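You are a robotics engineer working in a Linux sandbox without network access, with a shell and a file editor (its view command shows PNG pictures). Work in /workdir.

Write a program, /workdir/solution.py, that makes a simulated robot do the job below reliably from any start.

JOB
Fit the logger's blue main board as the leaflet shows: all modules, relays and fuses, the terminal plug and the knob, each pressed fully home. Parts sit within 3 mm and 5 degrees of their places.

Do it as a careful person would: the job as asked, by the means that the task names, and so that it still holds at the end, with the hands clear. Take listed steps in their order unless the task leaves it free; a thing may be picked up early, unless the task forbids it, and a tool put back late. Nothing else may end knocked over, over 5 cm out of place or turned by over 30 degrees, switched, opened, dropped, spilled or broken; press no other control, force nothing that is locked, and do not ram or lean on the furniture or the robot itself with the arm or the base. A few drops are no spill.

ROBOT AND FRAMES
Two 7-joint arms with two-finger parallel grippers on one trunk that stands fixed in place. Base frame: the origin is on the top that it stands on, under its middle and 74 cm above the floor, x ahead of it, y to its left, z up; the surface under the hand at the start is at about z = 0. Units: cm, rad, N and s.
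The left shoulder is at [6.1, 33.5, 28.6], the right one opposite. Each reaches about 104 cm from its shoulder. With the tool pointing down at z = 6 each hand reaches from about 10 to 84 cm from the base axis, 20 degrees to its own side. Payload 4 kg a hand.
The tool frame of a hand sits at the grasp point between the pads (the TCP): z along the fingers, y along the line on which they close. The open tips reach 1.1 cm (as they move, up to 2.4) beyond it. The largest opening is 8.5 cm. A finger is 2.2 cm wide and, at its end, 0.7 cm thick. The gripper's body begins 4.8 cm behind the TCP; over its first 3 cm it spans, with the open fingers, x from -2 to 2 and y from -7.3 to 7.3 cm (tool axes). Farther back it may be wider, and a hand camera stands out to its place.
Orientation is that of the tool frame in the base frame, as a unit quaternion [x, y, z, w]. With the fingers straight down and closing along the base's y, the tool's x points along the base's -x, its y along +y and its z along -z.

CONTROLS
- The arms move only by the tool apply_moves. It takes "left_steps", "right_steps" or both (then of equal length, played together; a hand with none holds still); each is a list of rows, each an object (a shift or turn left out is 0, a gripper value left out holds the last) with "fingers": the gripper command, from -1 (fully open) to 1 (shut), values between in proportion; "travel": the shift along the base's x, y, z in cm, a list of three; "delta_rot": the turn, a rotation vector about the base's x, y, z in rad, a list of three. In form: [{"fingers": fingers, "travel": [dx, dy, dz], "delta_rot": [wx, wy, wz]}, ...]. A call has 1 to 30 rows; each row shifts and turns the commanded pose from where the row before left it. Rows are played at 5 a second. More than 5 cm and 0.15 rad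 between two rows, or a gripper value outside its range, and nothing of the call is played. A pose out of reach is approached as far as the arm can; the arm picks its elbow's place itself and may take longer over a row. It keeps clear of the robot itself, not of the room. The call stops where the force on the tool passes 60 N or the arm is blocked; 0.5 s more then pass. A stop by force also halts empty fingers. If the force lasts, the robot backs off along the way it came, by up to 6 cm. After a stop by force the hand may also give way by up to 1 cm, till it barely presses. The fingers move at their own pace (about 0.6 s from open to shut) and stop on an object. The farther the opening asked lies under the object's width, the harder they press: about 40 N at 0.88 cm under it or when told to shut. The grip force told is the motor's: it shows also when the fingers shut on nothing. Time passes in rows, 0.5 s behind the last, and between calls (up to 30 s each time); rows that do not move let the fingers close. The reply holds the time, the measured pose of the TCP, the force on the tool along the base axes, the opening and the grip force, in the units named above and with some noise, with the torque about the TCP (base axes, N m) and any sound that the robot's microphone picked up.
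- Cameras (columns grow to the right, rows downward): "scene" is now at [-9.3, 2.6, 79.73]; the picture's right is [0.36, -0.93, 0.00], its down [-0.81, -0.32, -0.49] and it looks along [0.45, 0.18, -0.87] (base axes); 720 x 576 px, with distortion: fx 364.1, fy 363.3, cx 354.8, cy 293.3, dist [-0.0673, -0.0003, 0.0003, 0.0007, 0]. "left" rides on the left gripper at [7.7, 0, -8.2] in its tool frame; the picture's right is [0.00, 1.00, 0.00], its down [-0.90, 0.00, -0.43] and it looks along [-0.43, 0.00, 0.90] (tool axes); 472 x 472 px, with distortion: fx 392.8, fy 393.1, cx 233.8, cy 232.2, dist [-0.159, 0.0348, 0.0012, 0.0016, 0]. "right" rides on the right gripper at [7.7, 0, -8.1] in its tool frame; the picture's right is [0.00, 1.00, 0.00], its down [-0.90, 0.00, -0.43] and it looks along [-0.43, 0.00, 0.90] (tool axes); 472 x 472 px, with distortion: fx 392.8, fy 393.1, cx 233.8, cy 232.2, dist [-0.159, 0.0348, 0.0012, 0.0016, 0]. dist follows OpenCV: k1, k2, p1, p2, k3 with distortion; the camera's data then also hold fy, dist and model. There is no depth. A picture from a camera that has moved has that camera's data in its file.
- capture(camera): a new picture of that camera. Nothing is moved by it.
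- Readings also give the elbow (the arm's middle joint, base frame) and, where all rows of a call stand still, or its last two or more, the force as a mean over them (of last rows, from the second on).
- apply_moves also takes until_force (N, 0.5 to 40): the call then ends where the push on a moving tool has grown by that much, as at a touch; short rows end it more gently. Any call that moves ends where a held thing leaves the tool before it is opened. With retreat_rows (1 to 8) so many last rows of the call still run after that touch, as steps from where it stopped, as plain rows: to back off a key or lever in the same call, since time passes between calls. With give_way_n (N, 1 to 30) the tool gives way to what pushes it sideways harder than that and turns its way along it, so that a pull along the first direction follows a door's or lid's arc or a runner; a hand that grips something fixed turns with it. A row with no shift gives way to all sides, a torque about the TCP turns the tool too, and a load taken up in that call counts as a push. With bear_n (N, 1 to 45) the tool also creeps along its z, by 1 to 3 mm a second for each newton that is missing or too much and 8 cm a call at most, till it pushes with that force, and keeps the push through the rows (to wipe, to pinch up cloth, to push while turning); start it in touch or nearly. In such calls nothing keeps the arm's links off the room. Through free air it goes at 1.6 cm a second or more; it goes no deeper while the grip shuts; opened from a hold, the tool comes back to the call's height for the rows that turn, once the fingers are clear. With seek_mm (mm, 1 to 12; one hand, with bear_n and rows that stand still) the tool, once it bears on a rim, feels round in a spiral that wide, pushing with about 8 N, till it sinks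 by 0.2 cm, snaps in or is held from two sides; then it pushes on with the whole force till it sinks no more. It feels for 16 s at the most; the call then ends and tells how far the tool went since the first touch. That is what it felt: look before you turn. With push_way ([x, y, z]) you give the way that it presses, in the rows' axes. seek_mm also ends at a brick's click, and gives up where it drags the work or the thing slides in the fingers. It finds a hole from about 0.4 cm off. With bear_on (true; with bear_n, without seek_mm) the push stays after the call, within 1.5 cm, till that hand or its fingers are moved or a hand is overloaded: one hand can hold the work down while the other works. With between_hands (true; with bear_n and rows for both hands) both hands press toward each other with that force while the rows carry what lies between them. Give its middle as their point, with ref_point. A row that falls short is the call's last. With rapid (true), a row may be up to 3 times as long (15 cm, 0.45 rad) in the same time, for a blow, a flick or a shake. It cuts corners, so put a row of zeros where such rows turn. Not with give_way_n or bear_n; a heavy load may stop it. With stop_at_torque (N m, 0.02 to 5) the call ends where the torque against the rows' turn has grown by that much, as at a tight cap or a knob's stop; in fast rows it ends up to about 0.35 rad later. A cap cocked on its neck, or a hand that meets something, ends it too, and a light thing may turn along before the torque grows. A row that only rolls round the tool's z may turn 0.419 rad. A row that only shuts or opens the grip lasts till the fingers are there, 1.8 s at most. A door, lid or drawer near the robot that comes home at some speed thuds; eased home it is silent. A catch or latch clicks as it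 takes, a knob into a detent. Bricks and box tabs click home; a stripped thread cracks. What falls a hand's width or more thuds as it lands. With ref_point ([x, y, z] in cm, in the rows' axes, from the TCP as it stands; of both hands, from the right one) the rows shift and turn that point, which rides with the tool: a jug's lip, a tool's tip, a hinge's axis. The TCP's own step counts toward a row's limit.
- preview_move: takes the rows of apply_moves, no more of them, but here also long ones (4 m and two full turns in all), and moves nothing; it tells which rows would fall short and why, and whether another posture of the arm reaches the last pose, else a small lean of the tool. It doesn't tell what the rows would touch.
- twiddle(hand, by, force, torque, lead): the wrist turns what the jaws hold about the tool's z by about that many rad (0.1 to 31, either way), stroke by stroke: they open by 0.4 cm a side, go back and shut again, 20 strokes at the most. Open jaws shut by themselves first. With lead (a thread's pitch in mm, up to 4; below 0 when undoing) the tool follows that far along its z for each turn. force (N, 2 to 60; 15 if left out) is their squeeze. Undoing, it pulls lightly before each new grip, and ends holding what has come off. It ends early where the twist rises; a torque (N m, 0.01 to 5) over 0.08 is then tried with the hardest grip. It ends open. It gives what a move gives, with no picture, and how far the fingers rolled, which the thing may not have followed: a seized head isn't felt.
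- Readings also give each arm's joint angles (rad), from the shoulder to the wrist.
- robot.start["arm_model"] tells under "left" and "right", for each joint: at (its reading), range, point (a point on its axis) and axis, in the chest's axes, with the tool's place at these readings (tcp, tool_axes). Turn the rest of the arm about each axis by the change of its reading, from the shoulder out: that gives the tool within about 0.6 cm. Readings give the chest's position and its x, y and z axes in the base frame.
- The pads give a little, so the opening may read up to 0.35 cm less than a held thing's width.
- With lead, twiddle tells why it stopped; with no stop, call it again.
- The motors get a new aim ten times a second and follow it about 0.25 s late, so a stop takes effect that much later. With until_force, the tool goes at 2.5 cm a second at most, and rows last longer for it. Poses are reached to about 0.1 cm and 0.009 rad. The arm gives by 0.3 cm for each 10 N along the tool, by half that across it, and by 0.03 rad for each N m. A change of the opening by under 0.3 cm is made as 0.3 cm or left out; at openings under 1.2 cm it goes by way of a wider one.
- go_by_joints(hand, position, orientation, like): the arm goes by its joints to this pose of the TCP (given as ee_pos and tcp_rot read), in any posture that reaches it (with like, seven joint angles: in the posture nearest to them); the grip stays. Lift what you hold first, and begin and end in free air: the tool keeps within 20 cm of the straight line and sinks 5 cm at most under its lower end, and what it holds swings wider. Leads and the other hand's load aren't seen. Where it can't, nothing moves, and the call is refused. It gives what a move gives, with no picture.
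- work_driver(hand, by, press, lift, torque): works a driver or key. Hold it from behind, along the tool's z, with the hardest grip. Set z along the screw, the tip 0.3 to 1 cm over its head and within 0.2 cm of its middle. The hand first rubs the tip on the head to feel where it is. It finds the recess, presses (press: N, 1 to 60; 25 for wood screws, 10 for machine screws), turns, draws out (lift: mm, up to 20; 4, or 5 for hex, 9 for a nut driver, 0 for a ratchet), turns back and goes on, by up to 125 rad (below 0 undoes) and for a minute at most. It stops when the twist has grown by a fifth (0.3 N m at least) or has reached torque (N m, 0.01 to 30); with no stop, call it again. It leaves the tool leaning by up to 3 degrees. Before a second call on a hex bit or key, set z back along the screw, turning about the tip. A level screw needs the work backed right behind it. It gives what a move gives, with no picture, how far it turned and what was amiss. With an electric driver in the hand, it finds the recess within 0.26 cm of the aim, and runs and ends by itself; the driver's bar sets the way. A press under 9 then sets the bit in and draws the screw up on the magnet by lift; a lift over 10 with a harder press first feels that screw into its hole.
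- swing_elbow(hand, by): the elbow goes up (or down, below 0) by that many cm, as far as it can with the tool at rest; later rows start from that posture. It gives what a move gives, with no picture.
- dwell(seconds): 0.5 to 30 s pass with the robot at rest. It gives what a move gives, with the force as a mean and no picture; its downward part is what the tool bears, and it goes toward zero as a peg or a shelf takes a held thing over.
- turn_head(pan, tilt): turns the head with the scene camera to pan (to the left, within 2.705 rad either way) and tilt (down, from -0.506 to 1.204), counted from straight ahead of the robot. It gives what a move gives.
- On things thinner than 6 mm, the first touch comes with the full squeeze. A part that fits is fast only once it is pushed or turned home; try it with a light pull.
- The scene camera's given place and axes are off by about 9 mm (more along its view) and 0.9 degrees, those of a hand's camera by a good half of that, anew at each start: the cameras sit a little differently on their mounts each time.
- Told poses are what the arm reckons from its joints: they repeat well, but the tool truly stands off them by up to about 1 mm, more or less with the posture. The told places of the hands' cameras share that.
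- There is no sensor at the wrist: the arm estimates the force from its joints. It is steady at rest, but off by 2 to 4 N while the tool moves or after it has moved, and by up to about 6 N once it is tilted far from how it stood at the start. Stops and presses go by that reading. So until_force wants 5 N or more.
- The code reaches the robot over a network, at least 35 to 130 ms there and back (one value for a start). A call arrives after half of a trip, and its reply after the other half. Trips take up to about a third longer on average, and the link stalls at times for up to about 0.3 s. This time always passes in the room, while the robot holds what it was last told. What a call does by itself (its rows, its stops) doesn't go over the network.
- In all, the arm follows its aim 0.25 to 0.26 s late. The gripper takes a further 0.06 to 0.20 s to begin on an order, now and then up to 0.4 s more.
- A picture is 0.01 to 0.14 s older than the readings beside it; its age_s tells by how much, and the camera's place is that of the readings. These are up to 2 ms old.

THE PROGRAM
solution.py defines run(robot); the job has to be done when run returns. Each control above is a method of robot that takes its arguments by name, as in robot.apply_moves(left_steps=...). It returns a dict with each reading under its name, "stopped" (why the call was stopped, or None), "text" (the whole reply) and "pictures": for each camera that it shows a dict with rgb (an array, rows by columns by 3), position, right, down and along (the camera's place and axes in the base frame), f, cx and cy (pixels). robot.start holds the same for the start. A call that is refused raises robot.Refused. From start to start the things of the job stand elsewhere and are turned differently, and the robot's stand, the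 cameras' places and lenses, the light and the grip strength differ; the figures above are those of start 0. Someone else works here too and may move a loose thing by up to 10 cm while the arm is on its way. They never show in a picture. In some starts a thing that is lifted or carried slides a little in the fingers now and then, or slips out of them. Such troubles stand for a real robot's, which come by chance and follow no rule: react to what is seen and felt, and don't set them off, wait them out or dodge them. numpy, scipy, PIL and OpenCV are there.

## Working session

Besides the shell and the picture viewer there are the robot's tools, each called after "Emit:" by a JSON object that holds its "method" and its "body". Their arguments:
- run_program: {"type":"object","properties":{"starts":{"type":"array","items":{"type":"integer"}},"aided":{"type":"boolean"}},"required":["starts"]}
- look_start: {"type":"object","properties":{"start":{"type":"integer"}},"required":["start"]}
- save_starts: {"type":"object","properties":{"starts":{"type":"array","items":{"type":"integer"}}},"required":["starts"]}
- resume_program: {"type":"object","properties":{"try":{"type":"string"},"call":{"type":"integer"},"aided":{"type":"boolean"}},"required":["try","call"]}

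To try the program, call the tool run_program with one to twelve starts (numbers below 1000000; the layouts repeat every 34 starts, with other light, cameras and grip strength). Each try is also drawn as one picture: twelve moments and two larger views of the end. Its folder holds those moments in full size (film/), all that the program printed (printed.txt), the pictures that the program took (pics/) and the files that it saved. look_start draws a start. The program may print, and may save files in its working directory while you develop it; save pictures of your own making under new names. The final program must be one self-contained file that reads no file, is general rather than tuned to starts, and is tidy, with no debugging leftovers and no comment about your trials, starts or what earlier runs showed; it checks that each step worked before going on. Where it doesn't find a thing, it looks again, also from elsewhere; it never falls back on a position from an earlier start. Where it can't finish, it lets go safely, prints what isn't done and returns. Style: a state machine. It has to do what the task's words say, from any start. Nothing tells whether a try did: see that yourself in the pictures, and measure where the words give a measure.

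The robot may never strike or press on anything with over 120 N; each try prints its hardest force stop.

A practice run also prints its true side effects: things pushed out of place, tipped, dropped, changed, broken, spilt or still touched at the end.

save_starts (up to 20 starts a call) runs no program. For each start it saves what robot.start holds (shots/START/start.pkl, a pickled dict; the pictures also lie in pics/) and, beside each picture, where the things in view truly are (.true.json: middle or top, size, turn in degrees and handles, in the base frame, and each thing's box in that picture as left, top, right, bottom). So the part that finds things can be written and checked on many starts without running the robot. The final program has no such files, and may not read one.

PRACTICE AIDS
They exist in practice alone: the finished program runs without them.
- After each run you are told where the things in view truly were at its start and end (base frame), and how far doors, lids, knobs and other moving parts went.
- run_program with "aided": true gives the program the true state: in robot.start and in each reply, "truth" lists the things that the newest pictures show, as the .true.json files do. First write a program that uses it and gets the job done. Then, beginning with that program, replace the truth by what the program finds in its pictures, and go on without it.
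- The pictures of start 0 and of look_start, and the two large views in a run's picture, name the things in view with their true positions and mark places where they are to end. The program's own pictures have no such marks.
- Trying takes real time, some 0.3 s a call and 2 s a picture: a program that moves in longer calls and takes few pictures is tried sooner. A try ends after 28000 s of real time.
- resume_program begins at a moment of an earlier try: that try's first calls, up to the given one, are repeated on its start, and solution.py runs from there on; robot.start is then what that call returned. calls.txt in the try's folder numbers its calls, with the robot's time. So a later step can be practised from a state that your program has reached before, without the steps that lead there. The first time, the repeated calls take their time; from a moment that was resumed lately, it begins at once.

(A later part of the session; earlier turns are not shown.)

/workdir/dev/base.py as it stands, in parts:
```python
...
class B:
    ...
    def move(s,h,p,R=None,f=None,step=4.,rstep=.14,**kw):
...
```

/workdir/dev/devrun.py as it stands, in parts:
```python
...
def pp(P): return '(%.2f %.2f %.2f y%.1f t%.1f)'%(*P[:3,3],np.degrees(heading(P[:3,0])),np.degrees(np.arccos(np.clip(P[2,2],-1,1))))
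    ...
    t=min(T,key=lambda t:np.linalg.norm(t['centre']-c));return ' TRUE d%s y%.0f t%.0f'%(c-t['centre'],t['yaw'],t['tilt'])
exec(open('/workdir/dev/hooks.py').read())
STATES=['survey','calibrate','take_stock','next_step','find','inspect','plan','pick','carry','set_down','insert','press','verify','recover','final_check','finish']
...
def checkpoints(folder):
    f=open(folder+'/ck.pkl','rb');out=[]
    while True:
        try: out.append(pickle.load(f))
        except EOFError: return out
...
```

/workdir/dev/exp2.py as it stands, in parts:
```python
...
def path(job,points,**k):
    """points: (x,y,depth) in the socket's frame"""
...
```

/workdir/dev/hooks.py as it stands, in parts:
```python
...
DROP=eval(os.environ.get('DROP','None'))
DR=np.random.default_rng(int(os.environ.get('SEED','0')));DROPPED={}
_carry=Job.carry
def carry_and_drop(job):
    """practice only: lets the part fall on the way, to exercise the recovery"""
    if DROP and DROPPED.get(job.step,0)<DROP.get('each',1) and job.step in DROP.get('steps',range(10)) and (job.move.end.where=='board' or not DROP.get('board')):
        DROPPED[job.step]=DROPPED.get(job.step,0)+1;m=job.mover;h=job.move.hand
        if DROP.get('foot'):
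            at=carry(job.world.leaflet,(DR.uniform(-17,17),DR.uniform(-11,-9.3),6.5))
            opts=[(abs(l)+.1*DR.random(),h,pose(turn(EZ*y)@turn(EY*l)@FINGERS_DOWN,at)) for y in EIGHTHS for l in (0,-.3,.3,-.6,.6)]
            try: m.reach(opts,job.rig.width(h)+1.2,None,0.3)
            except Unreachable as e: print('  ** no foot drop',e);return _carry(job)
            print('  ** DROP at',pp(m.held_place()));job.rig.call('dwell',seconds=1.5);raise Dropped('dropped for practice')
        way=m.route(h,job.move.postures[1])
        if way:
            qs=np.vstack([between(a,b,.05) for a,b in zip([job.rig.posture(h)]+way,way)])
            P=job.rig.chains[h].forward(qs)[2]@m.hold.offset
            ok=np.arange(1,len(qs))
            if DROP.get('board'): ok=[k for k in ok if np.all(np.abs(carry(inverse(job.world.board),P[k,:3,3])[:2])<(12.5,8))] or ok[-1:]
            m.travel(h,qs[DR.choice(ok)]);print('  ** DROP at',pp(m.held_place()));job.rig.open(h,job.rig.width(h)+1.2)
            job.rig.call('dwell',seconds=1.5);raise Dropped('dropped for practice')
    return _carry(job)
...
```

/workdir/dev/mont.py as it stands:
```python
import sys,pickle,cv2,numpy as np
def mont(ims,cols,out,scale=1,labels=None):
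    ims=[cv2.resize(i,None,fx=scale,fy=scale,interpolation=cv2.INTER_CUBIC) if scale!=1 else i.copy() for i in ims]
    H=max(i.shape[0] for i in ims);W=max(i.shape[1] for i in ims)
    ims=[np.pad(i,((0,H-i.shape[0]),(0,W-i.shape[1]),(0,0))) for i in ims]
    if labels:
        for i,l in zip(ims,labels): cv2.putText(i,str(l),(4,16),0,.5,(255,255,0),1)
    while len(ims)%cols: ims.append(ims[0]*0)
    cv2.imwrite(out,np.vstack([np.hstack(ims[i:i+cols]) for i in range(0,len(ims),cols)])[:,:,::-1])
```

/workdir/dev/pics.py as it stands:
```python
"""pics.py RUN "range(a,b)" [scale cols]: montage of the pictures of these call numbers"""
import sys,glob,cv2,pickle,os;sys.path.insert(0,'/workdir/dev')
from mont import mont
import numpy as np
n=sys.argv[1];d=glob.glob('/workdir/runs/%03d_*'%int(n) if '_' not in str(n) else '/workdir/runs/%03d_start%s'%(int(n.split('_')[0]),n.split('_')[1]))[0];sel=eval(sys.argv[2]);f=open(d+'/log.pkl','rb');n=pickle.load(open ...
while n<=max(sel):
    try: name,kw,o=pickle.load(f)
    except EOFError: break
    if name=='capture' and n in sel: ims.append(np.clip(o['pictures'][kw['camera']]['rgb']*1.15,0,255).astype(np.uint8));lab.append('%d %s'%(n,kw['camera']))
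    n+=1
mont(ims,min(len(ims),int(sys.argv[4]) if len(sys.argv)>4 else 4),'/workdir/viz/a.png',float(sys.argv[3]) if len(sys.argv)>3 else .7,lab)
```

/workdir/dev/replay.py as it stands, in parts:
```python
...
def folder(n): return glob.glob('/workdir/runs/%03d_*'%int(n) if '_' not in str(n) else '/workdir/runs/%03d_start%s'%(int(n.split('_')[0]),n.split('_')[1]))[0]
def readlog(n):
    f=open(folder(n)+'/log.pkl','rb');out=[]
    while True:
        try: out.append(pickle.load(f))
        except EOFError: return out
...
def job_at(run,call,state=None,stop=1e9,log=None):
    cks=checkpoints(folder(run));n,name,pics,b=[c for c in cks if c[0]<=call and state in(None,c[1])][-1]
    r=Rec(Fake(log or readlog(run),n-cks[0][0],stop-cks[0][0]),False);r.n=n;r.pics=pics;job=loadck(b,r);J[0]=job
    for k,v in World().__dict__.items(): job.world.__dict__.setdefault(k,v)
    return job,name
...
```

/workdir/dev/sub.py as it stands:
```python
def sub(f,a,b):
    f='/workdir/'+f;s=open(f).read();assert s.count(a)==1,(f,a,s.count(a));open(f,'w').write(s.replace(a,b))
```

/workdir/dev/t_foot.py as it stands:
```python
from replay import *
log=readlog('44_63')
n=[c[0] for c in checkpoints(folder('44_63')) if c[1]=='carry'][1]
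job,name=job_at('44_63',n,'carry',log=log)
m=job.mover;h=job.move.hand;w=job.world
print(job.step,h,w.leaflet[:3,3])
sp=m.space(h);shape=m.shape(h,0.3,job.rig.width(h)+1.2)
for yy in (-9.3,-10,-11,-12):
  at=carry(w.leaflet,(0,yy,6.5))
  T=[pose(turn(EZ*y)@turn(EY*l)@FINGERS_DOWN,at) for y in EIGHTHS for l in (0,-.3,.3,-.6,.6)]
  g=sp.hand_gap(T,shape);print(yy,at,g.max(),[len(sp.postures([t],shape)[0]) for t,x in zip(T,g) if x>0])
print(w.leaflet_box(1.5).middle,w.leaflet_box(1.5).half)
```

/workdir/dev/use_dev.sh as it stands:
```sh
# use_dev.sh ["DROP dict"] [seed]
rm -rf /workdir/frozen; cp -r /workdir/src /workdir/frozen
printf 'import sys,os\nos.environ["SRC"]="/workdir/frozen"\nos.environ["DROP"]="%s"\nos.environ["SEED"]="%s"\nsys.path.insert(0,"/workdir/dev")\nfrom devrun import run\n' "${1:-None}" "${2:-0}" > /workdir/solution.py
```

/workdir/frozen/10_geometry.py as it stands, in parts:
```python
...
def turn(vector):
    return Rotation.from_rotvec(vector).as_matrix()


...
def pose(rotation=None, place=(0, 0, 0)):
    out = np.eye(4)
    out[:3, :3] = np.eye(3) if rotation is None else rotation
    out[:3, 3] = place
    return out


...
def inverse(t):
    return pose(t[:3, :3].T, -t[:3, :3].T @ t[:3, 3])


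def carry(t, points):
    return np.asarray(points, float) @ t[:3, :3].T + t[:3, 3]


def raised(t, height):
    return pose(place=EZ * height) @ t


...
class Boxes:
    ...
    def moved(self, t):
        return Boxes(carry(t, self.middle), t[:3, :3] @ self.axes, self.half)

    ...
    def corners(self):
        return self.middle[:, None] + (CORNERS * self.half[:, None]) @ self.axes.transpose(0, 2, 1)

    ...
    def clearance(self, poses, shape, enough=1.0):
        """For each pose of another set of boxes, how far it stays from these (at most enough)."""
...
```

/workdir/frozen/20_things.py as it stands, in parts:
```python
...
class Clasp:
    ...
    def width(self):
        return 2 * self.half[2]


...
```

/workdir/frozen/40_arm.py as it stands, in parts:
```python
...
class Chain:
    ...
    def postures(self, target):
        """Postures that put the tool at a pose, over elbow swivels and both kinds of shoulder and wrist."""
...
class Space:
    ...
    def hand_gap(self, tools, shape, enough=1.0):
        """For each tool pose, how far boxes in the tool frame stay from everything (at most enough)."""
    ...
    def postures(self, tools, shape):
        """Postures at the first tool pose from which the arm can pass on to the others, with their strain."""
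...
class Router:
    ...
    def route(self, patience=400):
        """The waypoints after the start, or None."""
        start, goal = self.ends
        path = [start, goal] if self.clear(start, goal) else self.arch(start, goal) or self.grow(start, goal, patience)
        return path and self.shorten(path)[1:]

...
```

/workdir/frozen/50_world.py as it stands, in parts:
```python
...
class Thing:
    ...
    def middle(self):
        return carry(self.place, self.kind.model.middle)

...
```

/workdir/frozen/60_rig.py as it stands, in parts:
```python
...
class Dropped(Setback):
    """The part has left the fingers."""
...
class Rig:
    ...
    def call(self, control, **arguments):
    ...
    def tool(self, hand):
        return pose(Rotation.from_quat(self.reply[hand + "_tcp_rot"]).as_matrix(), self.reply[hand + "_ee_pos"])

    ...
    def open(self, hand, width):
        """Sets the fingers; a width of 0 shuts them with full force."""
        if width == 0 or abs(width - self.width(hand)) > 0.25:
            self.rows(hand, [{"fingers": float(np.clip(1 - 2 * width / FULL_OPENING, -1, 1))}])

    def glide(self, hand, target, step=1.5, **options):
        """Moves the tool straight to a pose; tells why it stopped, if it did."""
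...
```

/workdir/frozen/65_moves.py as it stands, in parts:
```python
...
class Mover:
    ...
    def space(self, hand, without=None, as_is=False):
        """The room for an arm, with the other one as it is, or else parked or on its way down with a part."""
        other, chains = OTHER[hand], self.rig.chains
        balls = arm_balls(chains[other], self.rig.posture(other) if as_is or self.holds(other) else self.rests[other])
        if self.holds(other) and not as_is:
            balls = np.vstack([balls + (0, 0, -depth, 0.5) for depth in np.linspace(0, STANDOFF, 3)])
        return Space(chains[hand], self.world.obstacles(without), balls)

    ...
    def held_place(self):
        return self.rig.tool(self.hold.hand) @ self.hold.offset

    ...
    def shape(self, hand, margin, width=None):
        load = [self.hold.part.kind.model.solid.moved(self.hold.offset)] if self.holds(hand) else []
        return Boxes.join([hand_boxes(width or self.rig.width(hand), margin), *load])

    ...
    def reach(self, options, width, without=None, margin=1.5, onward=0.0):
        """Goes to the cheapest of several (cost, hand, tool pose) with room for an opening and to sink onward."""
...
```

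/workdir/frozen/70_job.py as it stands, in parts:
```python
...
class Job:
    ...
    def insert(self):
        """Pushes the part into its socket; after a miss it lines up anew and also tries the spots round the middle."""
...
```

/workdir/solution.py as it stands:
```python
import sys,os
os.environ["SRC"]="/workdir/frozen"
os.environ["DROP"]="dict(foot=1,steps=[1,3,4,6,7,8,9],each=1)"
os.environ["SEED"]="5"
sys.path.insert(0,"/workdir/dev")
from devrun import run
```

```bash
cd /workdir && sed -n 1,58p src/40_arm.py; cat >> dev/t_foot.py <<'EOF'
T=np.array(T)
for i in range(len(sp.boxes)):
    g=sp.boxes[i:i+1].clearance(T,shape)
    if g.min()<0.5: print(i,sp.boxes.middle[i],sp.boxes.half[i],g.max(),g.min())
print(shape.middle,shape.half)
EOF
cd dev && OMP_NUM_THREADS=1 python3 t_foot.py | tail -60
```

```text
# ---------------------------------------------------------------------------- arms and routes

HANDS = ("left", "right")
OTHER = {"left": "right", "right": "left"}
FULL_OPENING = 8.5
JOINT_MARGIN = 0.07
SWIVELS = np.linspace(-1.38, 1.38, 13)
RANDOM = np.random.default_rng(0)


def tip_reach(width):
    """How far the finger tips stand beyond the TCP at this opening."""
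    return np.sqrt(5.715 ** 2 - (width / 2 - 0.6) ** 2) - 3.3


def finger_boxes(width, widest=None):
    """Pads and their backs in the tool frame; with widest, all that they sweep up to that opening."""
    inner, outer = width / 2, (widest or width) / 2
    tip, root = tip_reach(width), tip_reach(2 * outer) - 3.75
    return Boxes.of([(-x, x, side * (inner + y0), side * (outer + y1), root, tip - short)
                     for x, y0, y1, short in ((1.1, 0, 0.65, 0), (0.75, 0.65, 1.25, 0.65))
                     for side in (-1, 1)])


def body_boxes(width):
    """The rest of the gripper with its cameras, in the tool frame."""
    half, root = width / 2, tip_reach(width) - 3.75
    knuckle = 6.2 + 0.17 * width
    return Boxes.of([(-1.45, 1.45, side * (half - 0.1), side * (half + 1.6), -5.0, root) for side in (-1, 1)]
                    + [(-1.4, 1.4, -half - 3.4, half + 3.4, -5.0, root - 0.6),
                       (-2.0, 2.0, -knuckle, knuckle, -9.6, -4.8),
                       (-3.8, 3.8, -3.8, 3.8, -17.0, -9.8),
                       (-5.7, -3.0, -1.6, 1.6, -12.2, -8.1),
                       (5.6, 10.0, -1.6, 1.6, -12.0, -8.0),
                       (3.0, 7.6, -4.7, 4.7, -17.2, -13.6)])


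def hand_boxes(width, margin, finger_margin=None, widest=None):
    fingers = finger_boxes(width, widest).grown(margin if finger_margin is None else finger_margin)
    return Boxes.join([fingers, body_boxes(widest or width).grown(margin)])


def ball_chain(a, b, radius, count):
    return [(*(np.add(a, np.subtract(b, a) * k)), radius) for k in np.linspace(0, 1, count)]


POLE = pose(turn(EY * -0.253), (0, 0, 10))
MAST = Boxes.join([drum("black", 0, 0, 10.2, 0, 4.2)[1],
                   Boxes.of([(-3.5, 3.5, -3.5, 3.5, 0, 9), (-11.4, 8.4, -2.9, 2.9, 7.6, 10.9)]),
                   Boxes.of([(-2.1, 2.1, -2.1, 2.1, z, z + 11) for z in range(0, 66, 11)]).moved(POLE)])
BEHIND_MAST = Boxes.of([(-70, 0, -0.5, 0.5, -8, 66)]).moved(POLE)     # a fence, so that no arm winds round the mast
HEAD = (-14, 0, 80, 9.0)

# Balls that cover an arm: (joint, next joint, share of the way between them, radius).
LIMBS = np.array([(1, 3, 0.0, 6.2)] + [(1, 3, k, 5.2) for k in np.linspace(0.14, 0.86, 6)]
                 + [(3, 5, 0.0, 6.4)] + [(3, 5, k, 4.6) for k in np.linspace(0.17, 0.83, 5)]
                 + [(5, 7, 0.0, 5.2), (5, 7, 0.16, 4.8), (5, 7, 0.3, 4.2), (5, 7, 0.42, 4.0)])
UPPER_ARM, WRIST = slice(0, 5), slice(12, None)
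1 left [55.5 -1.5  0. ]
-9.3 [46.29 -2.76  6.5 ] -2.0619405582580903 []
-10 [45.59 -2.86  6.5 ] -1.7244288378265435 []
-11 [44.6  -2.99  6.5 ] -1.0330705991663844 []
-12 [43.61 -3.13  6.5 ] -0.14970277811704502 []
[[55.58 -1.49 11.96]
 [56.63 -1.35 13.94]
 [50.72 -2.15  0.15]
 [60.28 -0.85  9.25]] [[21.   14.9   3.  ]
 [22.5  14.15  4.5 ]
 [21.    4.83  0.15]
 [22.5   6.33  9.25]]
17 [55.58 -1.49 11.96] [21.  14.9  3. ] 1.0 -5.286698730962032
18 [56.63 -1.35 13.94] [22.5  14.15  4.5 ] -0.14970277811704502 -6.786698730962033
20 [60.28 -0.85  9.25] [22.5   6.33  9.25] 1.0 -5.483711861522063
[[  0.    -1.78   0.47]
 [  0.     1.78   0.47]
 [  0.    -2.41   0.15]
 [  0.     2.41   0.15]
 [  0.    -2.21  -3.2 ]
 [  0.     2.21  -3.2 ]
 [  0.     0.    -3.5 ]
 [  0.     0.    -7.2 ]
 [  0.     0.   -13.4 ]
 [ -4.35   0.   -10.15]
 [  7.8    0.   -10.  ]
 [  5.3    0.   -15.4 ]
 [ -0.2   -1.18   3.09]
 [ -0.18   1.22   3.1 ]
 [ -0.19   0.03   2.62]
 [ -0.79   0.03   2.14]
 [  2.49   0.     2.38]
 [ -2.82  -0.24   2.43]
 [ -2.82  -0.24   2.43]] [[1.4  0.62 2.17]
 [1.4  0.62 2.17]
 [1.05 0.6  1.85]
 [1.05 0.6  1.85]
 [1.75 1.15 2.1 ]
 [1.75 1.15 2.1 ]
 [1.7  5.16 1.8 ]
 [2.3  7.   2.7 ]
 [4.1  4.1  3.9 ]
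 [1.65 1.9  2.35]
 [2.5  1.9  2.3 ]
 [2.6  5.   2.1 ]
 [2.4  0.22 0.4 ]
 [1.65 0.22 0.4 ]
 [3.1  1.5  0.08]
 [1.5  0.85 0.39]
 [0.42 0.45 0.16]
 [0.17 0.17 0.1 ]
 [0.17 0.17 0.1 ]]
```

```bash
cd /workdir && cat > /tmp/e.py <<'EOF'
import sys;sys.path.insert(0,'/workdir/dev')
from sub import sub
sub('dev/hooks.py','''DR.uniform(-11,-9.3),6.5))''','''DR.uniform(-11.5,-10),8.0));job.world.leaflet_margin=0.7''')
sub('dev/hooks.py','''            except Unreachable as e: print('  ** no foot drop',e);return _carry(job)
''','''            except Unreachable as e: print('  ** no foot drop',e);job.world.leaflet_margin=1.5;return _carry(job)
            job.world.leaflet_margin=1.5
''')
sub('dev/t_foot.py','''sp=m.space(h)''','''w.leaflet_margin=0.7;sp=m.space(h)''')
sub('dev/t_foot.py','''(0,yy,6.5)''','''(0,yy,8.0)''')
EOF
python3 /tmp/e.py; cd dev && OMP_NUM_THREADS=1 python3 t_foot.py | head -6; cd ..; sh dev/use_dev.sh "dict(foot=1,steps=[3,4,6,7,8,9],each=1)" 5
```

```text
1 left [55.5 -1.5  0. ]
-9.3 [46.29 -2.76  8.  ] -1.0317753343314893 []
-10 [45.59 -2.86  8.  ] -0.4134178595969571 []
-11 [44.6  -2.99  8.  ] 0.4699499614523859 [40, 42, 42, 41, 41, 40, 48, 43, 42, 41, 40, 40]
-12 [43.61 -3.13  8.  ] 1.0 [35, 38, 37, 38, 43, 48, 40, 39, 40, 42, 35, 38, 43, 41, 41, 38, 38, 43, 48, 39, 40, 35, 42, 38, 42, 40, 46, 40]
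[[55.58 -1.49 11.96]
```

```bash
cd /workdir && python3 - <<'EOF'
s=open('dev/hooks.py').read()
a=s.index("        if DROP.get('foot'):");b=s.index("        way=m.route(h,job.move.postures[1])")
s=s[:a]+'''        if DROP.get('foot'):
            L=job.world.leaflet;x=DR.uniform(-17,17);w=job.rig.width(h)
            opts=[(.1*DR.random(),h,L@pose(turn(EX*.45)@turn(EZ*y)@FINGERS_DOWN,(x,-14.5,7))) for y in (np.pi/2,-np.pi/2)]
            op=job.rig.open;job.rig.open=lambda *a:None
            try: m.reach(opts,w,None,0.3,3.0)
            except Unreachable as e: print('  ** no foot drop',e);return _carry(job)
            finally: del job.rig.open
            c=carry(inverse(L),m.shape(h,0).moved(job.rig.tool(h)).corners().reshape(-1,3));c=c[c[:,2]<c[:,2].min()+2]
            shift=np.array([0,DR.uniform(-9.6,-8.9)-c[:,1].max(),1.3-c[:,2].min()])
            job.rig.glide(h,pose(place=L[:3,:3]@shift)@job.rig.tool(h),0.5,until_force=5);job.rig.open(h,w+1.2)
            print('  ** DROP at',pp(m.held_place()),carry(inverse(L),m.held_place()[:3,3]));job.rig.call('dwell',seconds=1.5)
            job.rig.glide(h,pose(place=L[:3,:3]@(0,-3,5))@job.rig.tool(h));raise Dropped('dropped for practice')
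'''+s[b:]
open('dev/hooks.py','w').write(s)
EOF
cat > dev/t_foot.py <<'EOF'
from replay import *
log=readlog('44_63')
for k in (4,6,9):
  n=[c[0] for c in checkpoints(folder('44_63')) if c[1]=='carry'][k]
  job,name=job_at('44_63',n,'carry',log=log)
  m=job.mover;h=job.move.hand;w=job.world;L=w.leaflet
  sp=m.space(h);shape=m.shape(h,0.3,job.rig.width(h))
  for x in (-15,0,15):
    for y in (np.pi/2,-np.pi/2):
      t=L@pose(turn(EX*.45)@turn(EZ*y)@FINGERS_DOWN,(x,-14.5,7));T=[t,raised(t,-3)]
      print(job.step,h,x,t[:3,2],sp.hand_gap(T,shape),len(sp.postures(T,shape)[0]))
EOF
cd dev && OMP_NUM_THREADS=1 python3 t_foot.py
```

```text
4 right -15 [ 0.43  0.06 -0.9 ] [1. 1.] 38
4 right -15 [ 0.43  0.06 -0.9 ] [ 1.   -0.18] 38
4 right 0 [ 0.43  0.06 -0.9 ] [1. 1.] 40
4 right 0 [ 0.43  0.06 -0.9 ] [ 1.   -0.18] 40
4 right 15 [ 0.43  0.06 -0.9 ] [1. 1.] 31
4 right 15 [ 0.43  0.06 -0.9 ] [ 1.   -0.18] 31
5 right -15 [ 0.43  0.06 -0.9 ] [ 1.   -0.49] 38
5 right -15 [ 0.43  0.06 -0.9 ] [ 1.   -0.21] 38
5 right 0 [ 0.43  0.06 -0.9 ] [ 1.   -0.49] 40
5 right 0 [ 0.43  0.06 -0.9 ] [ 1.   -0.21] 40
5 right 15 [ 0.43  0.06 -0.9 ] [ 1.   -0.49] 31
5 right 15 [ 0.43  0.06 -0.9 ] [ 1.   -0.21] 31
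7 left -15 [ 0.43  0.06 -0.9 ] [1.   0.96] 36
7 left -15 [ 0.43  0.06 -0.9 ] [1.   0.96] 36
7 left 0 [ 0.43  0.06 -0.9 ] [1.   0.96] 40
7 left 0 [ 0.43  0.06 -0.9 ] [1.   0.96] 40
7 left 15 [ 0.43  0.06 -0.9 ] [1.   0.96] 44
7 left 15 [ 0.43  0.06 -0.9 ] [1.   0.96] 44
```

```bash
cd /workdir && sed -i 's/m.reach(opts,w,None,0.3,3.0)/m.reach(opts,w,None,0.3,1.0)/' dev/hooks.py && sh dev/use_dev.sh "dict(foot=1,steps=[1,3,4,6,7,8,9],each=1)" 5
```

```text
(no output)
```

Emit:
{"method": "run_program", "body": {"starts": [53], "aided": true}}

```text
start 53: the program ran to its end; ended at 6065 s after 2456 calls; force stops 0; side effects: none; picture: runs/045_start53/film.png
truly, at the start (base frame, cm): blue main board middle [22.3, 10.9, 2.1], turned 171.0 degrees; display module middle [36.8, 28.2, 0.9], turned 134.0 degrees; controller module middle [16.7, 29.4, 0.9], turned -98.0 degrees; red driver module middle [19.8, -26.5, 1.4], turned 158.0 degrees; purple shunt module middle [27.6, -5.6, 1.0], turned 35.0 degrees; orange relay middle [27.4, -14.7, 1.1], turned -30.0 degrees; orange relay middle [35.6, -12.3, 1.1], turned 36.0 degrees; red blade fuse middle [36.2, 40.4, 0.2], turned 90.0 degrees; blue blade fuse middle [19.9, 43.9, 0.2], turned 54.0 degrees; green terminal plug middle [13.8, -17.4, 0.8], turned 46.0 degrees; silver knob middle [9.1, -23.6, 0.9], turned 170.0 degrees; logger leaflet middle [54.7, 15.6, 13.3], turned -86.0 degrees; fuse stand middle [27.5, 36.5, 0.6], turned -90.0 degrees
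truly, at the end (base frame, cm): blue main board middle [22.3, 10.9, 2.1], turned 171.0 degrees; display module middle [27.9, 6.2, 3.0], turned 171.0 degrees; controller module middle [29.1, 11.3, 2.9], turned 171.0 degrees; red driver module middle [20.4, 7.3, 3.4], turned 171.0 degrees; purple shunt module middle [21.7, 12.4, 3.1], turned 171.0 degrees; orange relay middle [14.6, 7.8, 4.0], turned 171.0 degrees; orange relay middle [15.2, 12.1, 4.0], turned 171.0 degrees; red blade fuse middle [31.6, 14.9, 3.2], turned -9.0 degrees; blue blade fuse middle [27.7, 15.5, 3.3], turned 170.0 degrees; green terminal plug middle [22.3, 16.2, 3.2], turned 171.0 degrees; silver knob middle [15.4, 16.4, 3.9], turned 56.0 degrees
All parts are fitted.SUMMARY calls 2456 pics 2454 t 6065 real 3514 (robot 2370) fitted 10 setbacks 1:carry:ped for practice x1; 1:inspect:an't be made out x11; 1:find:where to be seen x1; 1:approach: it was measured x1; 2:inspect:an't be made out x1; 3:carry:ped for practice x1; 3:inspect:ger where it was x2; 4:carry:ped for practice x1; 4:inspect:an't be made out x1; 5:pick:t of the fingers x1; 5:insert: into its socket x1; 6:carry:ped for practice x1;
```

```bash
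cd /workdir && cp -r src bak/src_045 && grep -n "DROP\|no foot\|SETBACK" runs/045_start53/log.txt | cut -c1-150 | awk '{k=$0; sub(/^[0-9]+:/,"",k); sub(/#[0-9]+/,"",k); if(k==p){n++}else{if(n)print "      (+"n")"; print; n=0}; p=k}'
```

```text
75:  ** DROP at (44.64 3.87 2.09 y-86.6 t35.5) [ 11.   -10.55   2.09]
76:  !! SETBACK in carry step 1 #184: dropped for practice
86:  !! SETBACK in inspect step 1 #207: it can't be made out
      (+4)
129:  !! SETBACK in find step 1 #820: it is nowhere to be seen
136:  !! SETBACK in inspect step 1 #838: it can't be made out
      (+4)
181:  !! SETBACK in approach step 1 #1356: it doesn't show where it was measured
190:  !! SETBACK in inspect step 1 #1377: it can't be made out
233:  !! SETBACK in inspect step 2 #1459: it can't be made out
289:  ** DROP at (41.70 29.99 2.82 y93.4 t25.5) [-15.25 -11.89   2.82]
290:  !! SETBACK in carry step 3 #1539: dropped for practice
317:  !! SETBACK in inspect step 3 #1584: it is no longer where it was
      (+1)
394:  ** DROP at (42.68 30.08 1.66 y93.5 t24.3) [-15.28 -10.9    1.66]
395:  !! SETBACK in carry step 4 #1700: dropped for practice
405:  !! SETBACK in inspect step 4 #1724: it can't be made out
474:  !! SETBACK in pick step 5 #1847: it has slipped out of the fingers
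544:  !! SETBACK in insert step 5 #1923: the part does not go into its socket
598:  ** DROP at (43.77 16.95 1.37 y94.4 t49.4) [ -2.1  -10.62   1.37]
599:  !! SETBACK in carry step 6 #2003: dropped for practice
607:  !! SETBACK in inspect step 6 #2022: it can't be made out
      (+1)
665:  ** no foot drop no posture for the hand
688:  !! SETBACK in insert step 7 #2157: there is no room for the fingers
755:  !! SETBACK in approach step 8 #2265: it doesn't show where it was measured
771:  ** DROP at (44.27 29.94 1.67 y-86.2 t50.7) [-15.04  -9.33   1.67]
772:  !! SETBACK in carry step 8 #2297: dropped for practice
800:  !! SETBACK in inspect step 8 #2350: it is no longer where it was
855:  ** no foot drop no posture for the hand
```

```bash
cd /workdir && sed -n 75,235p runs/045_start53/log.txt | grep -v "sight_board\|^Setback\|^\[find\|^\[recover" | cut -c1-175
```

```text
  ** DROP at (44.64 3.87 2.09 y-86.6 t35.5) [ 11.   -10.55   2.09]
  !! SETBACK in carry step 1 #184: dropped for practice
[overlook] step 1 #184 pic 177 t 472 real 291 (robot 173)
   changes [[43.7, 5.3, 0.8]] pic 188
[inspect] step 1 #192 pic 192 t 492 real 303 (robot 181)
   measure controller (44.65 3.95 0.29 y-84.9 t19.2) g20.3 q0.24 s0.40 n360 sc0.32 lead 6.95 TRUE d[-0.13 -0.07 -0.19] y-86 t22 pic 199
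   measure controller (44.75 3.94 0.37 y-86.6 t23.3) g32.9 q0.28 s0.49 n711 sc0.39 lead 11.65 TRUE d[-0.1  -0.08 -0.12] y-86 t22 pic 203
   measure controller (44.75 3.95 0.37 y-86.7 t23.4) g39.0 q0.24 s0.55 n1043 sc0.39 lead 14.35 TRUE d[-0.1  -0.07 -0.12] y-86 t22 pic 207
  !! SETBACK in inspect step 1 #207: it can't be made out
[overlook] step 1 #208 pic 207 t 551 real 346 (robot 200)
   changes [[43.7, 5.3, 0.8]] pic 213
[inspect] step 1 #221 pic 221 t 580 real 364 (robot 211)
   + plug (12.86 -16.72 0.74 y46.6 t90.0) TRUE d[-0.11 -0.1  -0.06] y46 t90 pic 223
   measure controller (8.29 -22.84 1.01 y-175.7 t73.2) g0.0 q-1.00 s0.16 n86 sc-0.75 lead 2.02 TRUE d[-36.02 -27.65  -0.04] y-86 t22 pic 229
  !! SETBACK in inspect step 1 #229: it can't be made out
[overlook] step 1 #230 pic 229 t 606 real 379 (robot 220)
   changes [[43.7, 5.3, 0.8]] pic 236
   + red fuse (35.22 40.34 0.19 y91.6 t88.4) TRUE d[-0.03 -0.04  0.01] y90 t88 pic 241
[inspect] step 1 #380 pic 380 t 992 real 593 (robot 357)
   measure controller (26.80 7.51 0.09 y-86.9 t89.9) g0.0 q-1.00 s0.13 n21 sc-0.75 lead 0.70 TRUE d[-16.82   3.56  -1.21] y-86 t22 pic 386
  !! SETBACK in inspect step 1 #386: it can't be made out
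[overlook] step 1 #387 pic 386 t 1010 real 606 (robot 363)
   changes [[43.7, 5.3, 0.8]] pic 391
[inspect] step 1 #395 pic 395 t 1029 real 621 (robot 370)
   measure controller (11.36 -23.89 3.26 y-2.7 t70.8) g-3.4 q-0.36 s0.13 n49 sc-0.12 lead 0.43 TRUE d[-33.95 -27.69   2.25] y-86 t22 pic 402
  !! SETBACK in inspect step 1 #402: it can't be made out
[overlook] step 1 #403 pic 402 t 1054 real 635 (robot 378)
   changes [[43.7, 5.3, 0.8]] pic 406
[inspect] step 1 #564 pic 564 t 1455 real 838 (robot 513)
   measure controller (44.46 4.20 1.87 y-86.5 t172.1) g11.3 q-1.00 s0.42 n279 sc-0.75 lead 0.44 TRUE d[ 0.08  0.23 -0.29] y-86 t22 pic 573
  !! SETBACK in inspect step 1 #573: it can't be made out
[overlook] step 1 #574 pic 573 t 1493 real 866 (robot 526)
   changes [[43.7, 5.3, 0.8]] pic 578
   + knob (44.01 4.68 1.00 y3.1 t90.0) TRUE d[34.95 27.43  0.1 ] y170 t0 pic 582
  !! SETBACK in find step 1 #820: it is nowhere to be seen
[overlook] step 1 #820 pic 820 t 2125 real 1219 (robot 766)
[inspect] step 1 #830 pic 830 t 2151 real 1240 (robot 776)
   measure controller (9.92 -23.35 2.07 y-26.7 t75.5) g0.0 q-1.00 s0.07 n30 sc-0.75 lead 0.45 TRUE d[-34.41 -28.18   0.99] y-86 t22 pic 838
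  !! SETBACK in inspect step 1 #838: it can't be made out
[overlook] step 1 #839 pic 838 t 2187 real 1260 (robot 788)
[inspect] step 1 #992 pic 992 t 2567 real 1476 (robot 931)
   measure controller (44.89 4.01 2.55 y93.4 t175.1) g9.6 q0.09 s0.35 n230 sc0.22 lead 1.22 TRUE d[ 0.32 -0.03  0.38] y-86 t22 pic 1001
   measure controller (45.27 4.19 1.15 y-87.8 t131.5) g0.0 q-1.00 s0.24 n272 sc-0.75 lead 0.47 TRUE d[ 0.12  0.12 -0.73] y-86 t22 pic 1007
  !! SETBACK in inspect step 1 #1007: it can't be made out
[overlook] step 1 #1008 pic 1007 t 2624 real 1513 (robot 949)
[inspect] step 1 #1096 pic 1096 t 2847 real 1631 (robot 1027)
   measure controller (29.35 8.55 -1.74 y101.3 t75.7) g0.0 q-1.00 s0.27 n53 sc-0.75 lead 0.73 TRUE d[-15.98   4.7   -2.82] y-86 t22 pic 1102
  !! SETBACK in inspect step 1 #1102: it can't be made out
[overlook] step 1 #1102 pic 1102 t 2861 real 1642 (robot 1034)
[inspect] step 1 #1137 pic 1137 t 2940 real 1680 (robot 1064)
   measure controller (25.00 6.21 -0.65 y85.4 t96.5) g0.0 q-1.00 s0.18 n32 sc-0.75 lead 0.04 TRUE d[-18.65   2.02  -2.05] y-86 t22 pic 1144
  !! SETBACK in inspect step 1 #1144: it can't be made out
[overlook] step 1 #1144 pic 1144 t 2955 real 1691 (robot 1070)
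[inspect] step 1 #1154 pic 1154 t 2981 real 1709 (robot 1080)
   measure controller (9.21 -24.73 1.16 y140.3 t100.1) g0.0 q-1.00 s0.16 n65 sc-0.75 lead 0.55 TRUE d[-35.34 -27.87  -0.3 ] y-86 t22 pic 1161
  !! SETBACK in inspect step 1 #1161: it can't be made out
[overlook] step 1 #1162 pic 1161 t 3008 real 1724 (robot 1089)
[inspect] step 1 #1346 pic 1346 t 3474 real 1954 (robot 1256)
   measure controller (44.71 3.94 0.36 y-86.5 t22.3) g36.8 q0.39 s0.79 n740 sc0.59 lead 14.09 TRUE d[-0.12 -0.09 -0.13] y-86 t22 pic 1350
   settle propped (44.71 3.94 0.55 y-86.5 t22.3)  TRUE d[-0.12 -0.09  0.05] y-86 t22
[plan] step 1 #1350 pic 1350 t 3491 real 1967 (robot 1261)
   plan left w3.00 7l>15h board (28.98 11.24 2.00 y171.5 t0.0) cost 4.7
[approach] step 1 #1351 pic 1351 t 3491 real 1971 (robot 1262)
   confirm False (44.71 3.94 0.55 y-86.5 t22.3)  TRUE d[-0.12 -0.09  0.05] y-86 t22 pic 1356
  !! SETBACK in approach step 1 #1356: it doesn't show where it was measured
[overlook] step 1 #1356 pic 1356 t 3508 real 1975 (robot 1266)
[inspect] step 1 #1360 pic 1360 t 3517 real 1980 (robot 1270)
   measure controller (44.73 3.96 0.39 y-86.6 t22.9) g21.0 q0.21 s0.73 n697 sc0.47 lead 12.48 TRUE d[-0.11 -0.06 -0.11] y-86 t22 pic 1368
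   measure controller (44.72 3.95 0.38 y-86.5 t22.6) g19.6 q0.09 s0.65 n921 sc0.34 lead 12.93 TRUE d[-0.11 -0.07 -0.11] y-86 t22 pic 1373
   measure controller (44.72 3.97 0.38 y-86.6 t22.8) g25.3 q0.09 s0.64 n1190 sc0.34 lead 15.42 TRUE d[-0.12 -0.06 -0.11] y-86 t22 pic 1377
  !! SETBACK in inspect step 1 #1377: it can't be made out
[overlook] step 1 #1378 pic 1377 t 3572 real 2015 (robot 1285)
[inspect] step 1 #1393 pic 1393 t 3614 real 2045 (robot 1298)
   measure controller (44.81 4.00 0.45 y-86.4 t22.9) g29.6 q0.36 s0.65 n669 sc0.50 lead 12.08 TRUE d[-0.03 -0.03 -0.04] y-86 t22 pic 1401
   measure controller (44.81 3.96 0.48 y-86.3 t22.6) g34.5 q0.27 s0.64 n943 sc0.46 lead 15.15 TRUE d[-0.03 -0.06 -0.01] y-86 t22 pic 1406
   measure controller (44.80 3.96 0.47 y-86.3 t22.6) g44.4 q0.28 s0.62 n1237 sc0.45 lead 19.03 TRUE d[-0.03 -0.06 -0.02] y-86 t22 pic 1410
   settle propped (44.80 3.96 0.55 y-86.3 t22.6)  TRUE d[-0.03 -0.06  0.06] y-86 t22
[plan] step 1 #1410 pic 1410 t 3671 real 2084 (robot 1313)
   plan right w3.00 8l>15h board (28.98 11.24 2.00 y171.5 t0.0) cost 4.7
[approach] step 1 #1411 pic 1411 t 3671 real 2089 (robot 1315)
   confirm True (44.77 3.95 0.41 y-86.5 t22.5)  TRUE d[-0.06 -0.07 -0.08] y-86 t22 pic 1415
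[pick] step 1 #1418 pic 1415 t 3693 real 2094 (robot 1320)
     #1419 shut w 3.00 F [-0.9, -1.0, 4.8]
   gripped [-0.03 -0.01 -0.    0.31  0.09  0.15] sup 0.71 n 182 marks 204 pic 1420 TRUE d[-0.03 -0.04 -0.08] y-87/-87 t22/22
[carry] step 1 #1421 pic 1420 t 3696 real 2096 (robot 1321)
[watch] step 1 #1423 pic 1420 t 3702 real 2099 (robot 1324)
[line_up] step 1 #1425 pic 1420 t 3708 real 2102 (robot 1327)
   held [-0.14 -0.07 -0.04  0.07  0.11 -0.02] sup 0.85 n 170 pic 1426 TRUE d[-0.03 -0.1  -0.04] y172/172 t1/0
   watched [-0.14 -0.07 -0.04 -0.37 -0.05 -0.26] sup 0.78 n 398 pic 1427 TRUE d[-0.04 -0.1  -0.04] y172/172 t1/0
     #1428 rel [-0.01  0.01  1.53  0.02 -0.1   0.22] F [0.5, -1.8, 4.6] w 3.0 10N
   held [ 0.02 -0.01  0.02  0.12  0.04 -0.05] sup 0.82 n 164 pic 1429 TRUE d[-0.04 -0.06 -0.06] y172/172 t0/0
   watched [ 0.02 -0.04  0.03 -0.19  0.1  -0.22] sup 0.75 n 387 pic 1430 TRUE d[-0.06 -0.06 -0.07] y172/172 t0/0
     #1431 rel [ 0.03 -0.04  1.03 -0.17  0.11 -0.13] F [0.1, -2.4, 4.6] w 3.0 7N
[insert] step 1 #1431 pic 1430 t 3714 real 2110 (robot 1332)
     #1432 heard snap
     #1432 rel [ 0.01 -0.02 -0.15 -0.26  0.18 -0.14] F [-3.4, -6.2, 21.6] w 3.0 20N
     #1433 rel [ 0.02 -0.02 -0.15 -0.17  0.11 -0.13] F [-0.9, -1.6, 6.5] w 3.0 
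[verify] step 1 #1435 pic 1430 t 3723 real 2115 (robot 1337)
   height 1 -0.09 -0.09 g30.8 q0.72 s0.80 n409 sc0.76 | -0.02 g31.3 q0.73 s0.76 n389 sc0.74 | 0.07 g30.2 q0.73 s0.69 n341 sc0.71 pic 1441
[next_step] step 1 #1441 pic 1441 t 3734 real 2119 (robot 1341)
[overlook] step 2 #1441 pic 1441 t 3734 real 2119 (robot 1341)
[inspect] step 2 #1445 pic 1445 t 3742 real 2123 (robot 1344)
   measure driver (21.07 -27.84 4.89 y-92.4 t90.1) g6.5 q0.08 s0.39 n247 sc0.23 lead 5.52 TRUE d[0.43 5.31 3.49] y159 t0 pic 1455
   measure driver (21.09 -27.81 4.90 y-91.2 t90.9) g-4.7 q-0.08 s0.23 n189 sc0.07 lead 5.00 TRUE d[0.45 5.33 3.48] y159 t0 pic 1459
  !! SETBACK in inspect step 2 #1459: it can't be made out
```

```bash
cd /workdir && OMP_NUM_THREADS=1 python3 dev/pics.py 45_53 "range(186,226)" 0.75 5
```

```text
(no output)
```

View /workdir/viz/a.png

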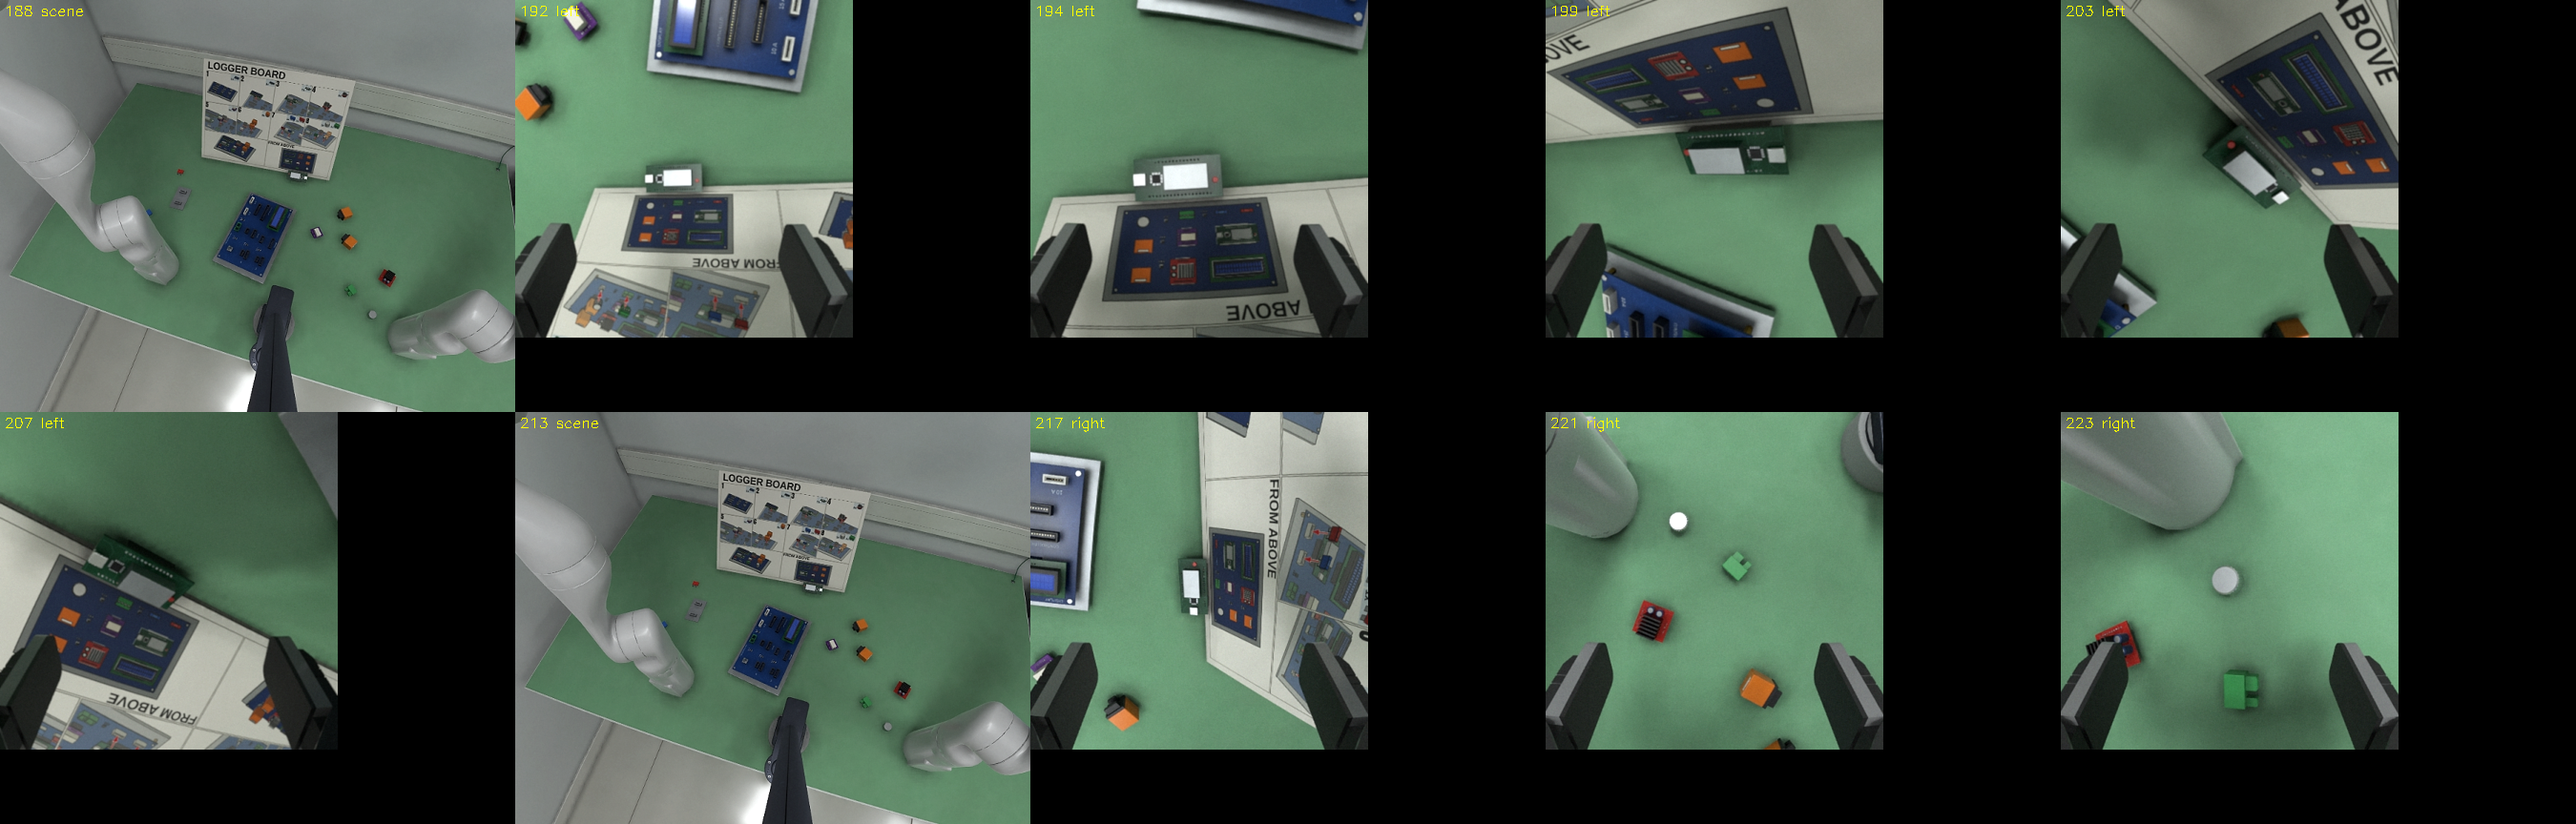

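```bash
cd /workdir && grep -n "^   [+-] \|^\[take_stock\|^\[next_step" runs/045_start53/log.txt | cut -c1-130 | head -90; sed -n 233,262p runs/045_start53/log.txt | grep -v "sight_board\|^Setback\|^\[find\|^\[recover" | cut -c1-175
```

```text
17:[take_stock] step None #54 pic 54 t 127 real 63 (robot 45)
18:   + stand (27.39 36.46 -0.00 y-90.1 t0.0) TRUE d[-0.11 -0.04 -0.  ] y-90 t0 pic 58
19:   + display (36.68 28.18 -0.00 y134.0 t0.0) TRUE d[-0.12 -0.02  0.03] y134 t0 pic 58
20:   + relay (34.43 -10.75 1.08 y35.5 t90.0) TRUE d[-0.04 -0.03 -0.02] y36 t90 pic 61
21:   + relay (28.26 -13.05 1.08 y-30.3 t90.0) TRUE d[-0.12 -0.02 -0.02] y-30 t90 pic 61
22:   + shunt (27.58 -5.66 -0.00 y35.2 t0.0) TRUE d[-0.02 -0.06 -0.03] y35 t0 pic 61
23:   + driver (19.74 -26.54 -0.00 y-21.9 t0.0) TRUE d[-0.06 -0.04 -0.06] y158 t0 pic 63
24:   + blue fuse (19.02 44.49 0.19 y55.3 t88.4) TRUE d[-0.1   0.05  0.01] y54 t88 pic 68
25:   + knob (9.12 -23.66 0.00 y-7.8 t0.0) TRUE d[ 0.02 -0.06 -0.05] y170 t0 pic 80
26:[next_step] step None #80 pic 80 t 218 real 134 (robot 71)
59:[next_step] step 0 #134 pic 134 t 345 real 202 (robot 125)
93:   + plug (12.86 -16.72 0.74 y46.6 t90.0) TRUE d[-0.11 -0.1  -0.06] y46 t90 pic 223
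101:   + red fuse (35.22 40.34 0.19 y91.6 t88.4) TRUE d[-0.03 -0.04  0.01] y90 t88 pic 241
128:   + knob (44.01 4.68 1.00 y3.1 t90.0) TRUE d[34.95 27.43  0.1 ] y170 t0 pic 582
227:[next_step] step 1 #1441 pic 1441 t 3734 real 2119 (robot 1341)
239:   + driver (19.17 -33.15 -0.00 y159.2 t0.0) TRUE d[-0.13 -0.05 -0.06] y159 t0 pic 1467
274:[next_step] step 2 #1509 pic 1509 t 3918 real 2228 (robot 1407)
296:   + shunt (41.92 25.52 1.95 y-87.1 t180.0) TRUE d[-0.18 -0.08 -0.03] y-87 t180 pic 1547
315:   + shunt (41.80 58.72 1.69 y168.7 t128.9) TRUE d[-0.05 -0.02 -0.02] y169 t129 pic 1584
316:   - shunt (40.09 54.08 2.73 y166.8 t72.1) TRUE d[-1.7  -3.    1.92] y169 t129 pic 1584
342:   + shunt (39.76 54.29 -0.00 y0.4 t0.0) TRUE d[-0.14 -0.01 -0.03] y1 t0 pic 1623
343:   - shunt (40.00 54.39 1.04 y-0.0 t38.8) TRUE d[0.1 0.7 0.8] y1 t0 pic 1623
380:[next_step] step 3 #1668 pic 1668 t 4261 real 2399 (robot 1531)
411:   + relay (43.62 30.20 -0.00 y-86.1 t0.0) TRUE d[-0.18  0.   -0.16] y94 t30 pic 1741
459:[next_step] step 4 #1817 pic 1817 t 4582 real 2579 (robot 1665)
584:[next_step] step 5 #1975 pic 1975 t 4946 real 2844 (robot 1874)
604:   - knob (44.01 4.68 1.00 y3.1 t90.0) TRUE d[34.95 27.43  0.1 ] y170 t0 pic 2014
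612:   + red fuse (45.41 18.17 0.90 y-110.4 t88.1) TRUE d[0.28 0.18 0.13] y94 t31 pic 2044
620:   + red fuse (45.42 18.32 0.90 y-116.0 t88.1) TRUE d[0.21 0.36 0.13] y94 t31 pic 2069
651:[next_step] step 6 #2112 pic 2112 t 5239 real 2996 (robot 1996)
745:[next_step] step 7 #2245 pic 2245 t 5539 real 3187 (robot 2143)
778:   + plug (43.69 29.73 0.74 y-85.4 t90.0) TRUE d[-0.15 -0.06 -0.06] y-86 t90 pic 2305
798:   + plug (27.72 -6.67 -0.00 y46.3 t0.0) TRUE d[ 0.03 -0.07 -0.06] y45 t0 pic 2350
799:   - plug (28.00 -7.00 0.00 y45.0 t0.0) TRUE d[ 0.3  -0.4  -0.06] y45 t0 pic 2350
840:[next_step] step 8 #2391 pic 2391 t 5893 real 3408 (robot 2302)
875:[next_step] step 9 #2449 pic 2449 t 6041 real 3502 (robot 2363)
  !! SETBACK in inspect step 2 #1459: it can't be made out
[overlook] step 2 #1460 pic 1459 t 3798 real 2160 (robot 1360)
   changes [[19.5, -33.6, 0.8]] pic 1463
   + driver (19.17 -33.15 -0.00 y159.2 t0.0) TRUE d[-0.13 -0.05 -0.06] y159 t0 pic 1467
[inspect] step 2 #1467 pic 1467 t 3814 real 2170 (robot 1364)
   measure driver (19.17 -33.22 -0.06 y159.3 t0.8) g40.9 q0.54 s0.79 n973 sc0.67 lead 7.77 TRUE d[-0.12 -0.1  -0.12] y159 t0 pic 1474
   settle table (19.19 -33.19 -0.03 y159.3 t0.0)  TRUE d[-0.11 -0.09 -0.09] y159 t0
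[plan] step 2 #1474 pic 1474 t 3832 real 2182 (robot 1369)
   plan left w2.00 5l>5l board (20.30 7.28 2.00 y171.5 t0.0) cost 2.8
[approach] step 2 #1475 pic 1475 t 3832 real 2185 (robot 1371)
   confirm True (19.21 -33.20 -0.11 y158.7 t0.0)  TRUE d[-0.09 -0.1  -0.17] y159 t0 pic 1482
[pick] step 2 #1485 pic 1482 t 3861 real 2194 (robot 1378)
     #1486 shut w 2.00 F [0.5, -2.8, 1.7]
   gripped [-0.02  0.09 -0.01  0.69  0.02  0.01] sup 0.81 n 236 marks 254 pic 1487 TRUE d[-0.14 -0.08 -0.16] y159/159 t1/1
[carry] step 2 #1488 pic 1487 t 3864 real 2195 (robot 1379)
[watch] step 2 #1490 pic 1487 t 3870 real 2198 (robot 1382)
[line_up] step 2 #1492 pic 1487 t 3876 real 2201 (robot 1384)
   held [ 0.02  0.    0.02 -0.05 -0.05 -0.01] sup 0.96 n 243 pic 1493 TRUE d[-0.14 -0.11 -0.12] y172/171 t1/1
   watched [ 0.03  0.    0.02 -0.01 -0.01 -0.03] sup 0.75 n 420 pic 1494 TRUE d[-0.13 -0.11 -0.12] y172/171 t1/1
     #1495 rel [ 0.05 -0.07  1.51 -0.19 -0.08  0.06] F [1.6, -3.5, 0.8] w 2.0 10N
   held [-0.02 -0.04 -0.02 -0.11  0.08 -0.09] sup 0.94 n 237 pic 1496 TRUE d[-0.08 -0.05 -0.11] y172/171 t1/0
   watched [-0.   -0.05 -0.05 -0.05  0.01 -0.05] sup 0.82 n 401 pic 1497 TRUE d[-0.06 -0.05 -0.09] y172/171 t1/0
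     #1498 rel [-0.02 -0.02  1.09  0.18  0.22 -0.2 ] F [1.0, -2.0, 3.1] w 2.0 7N
```

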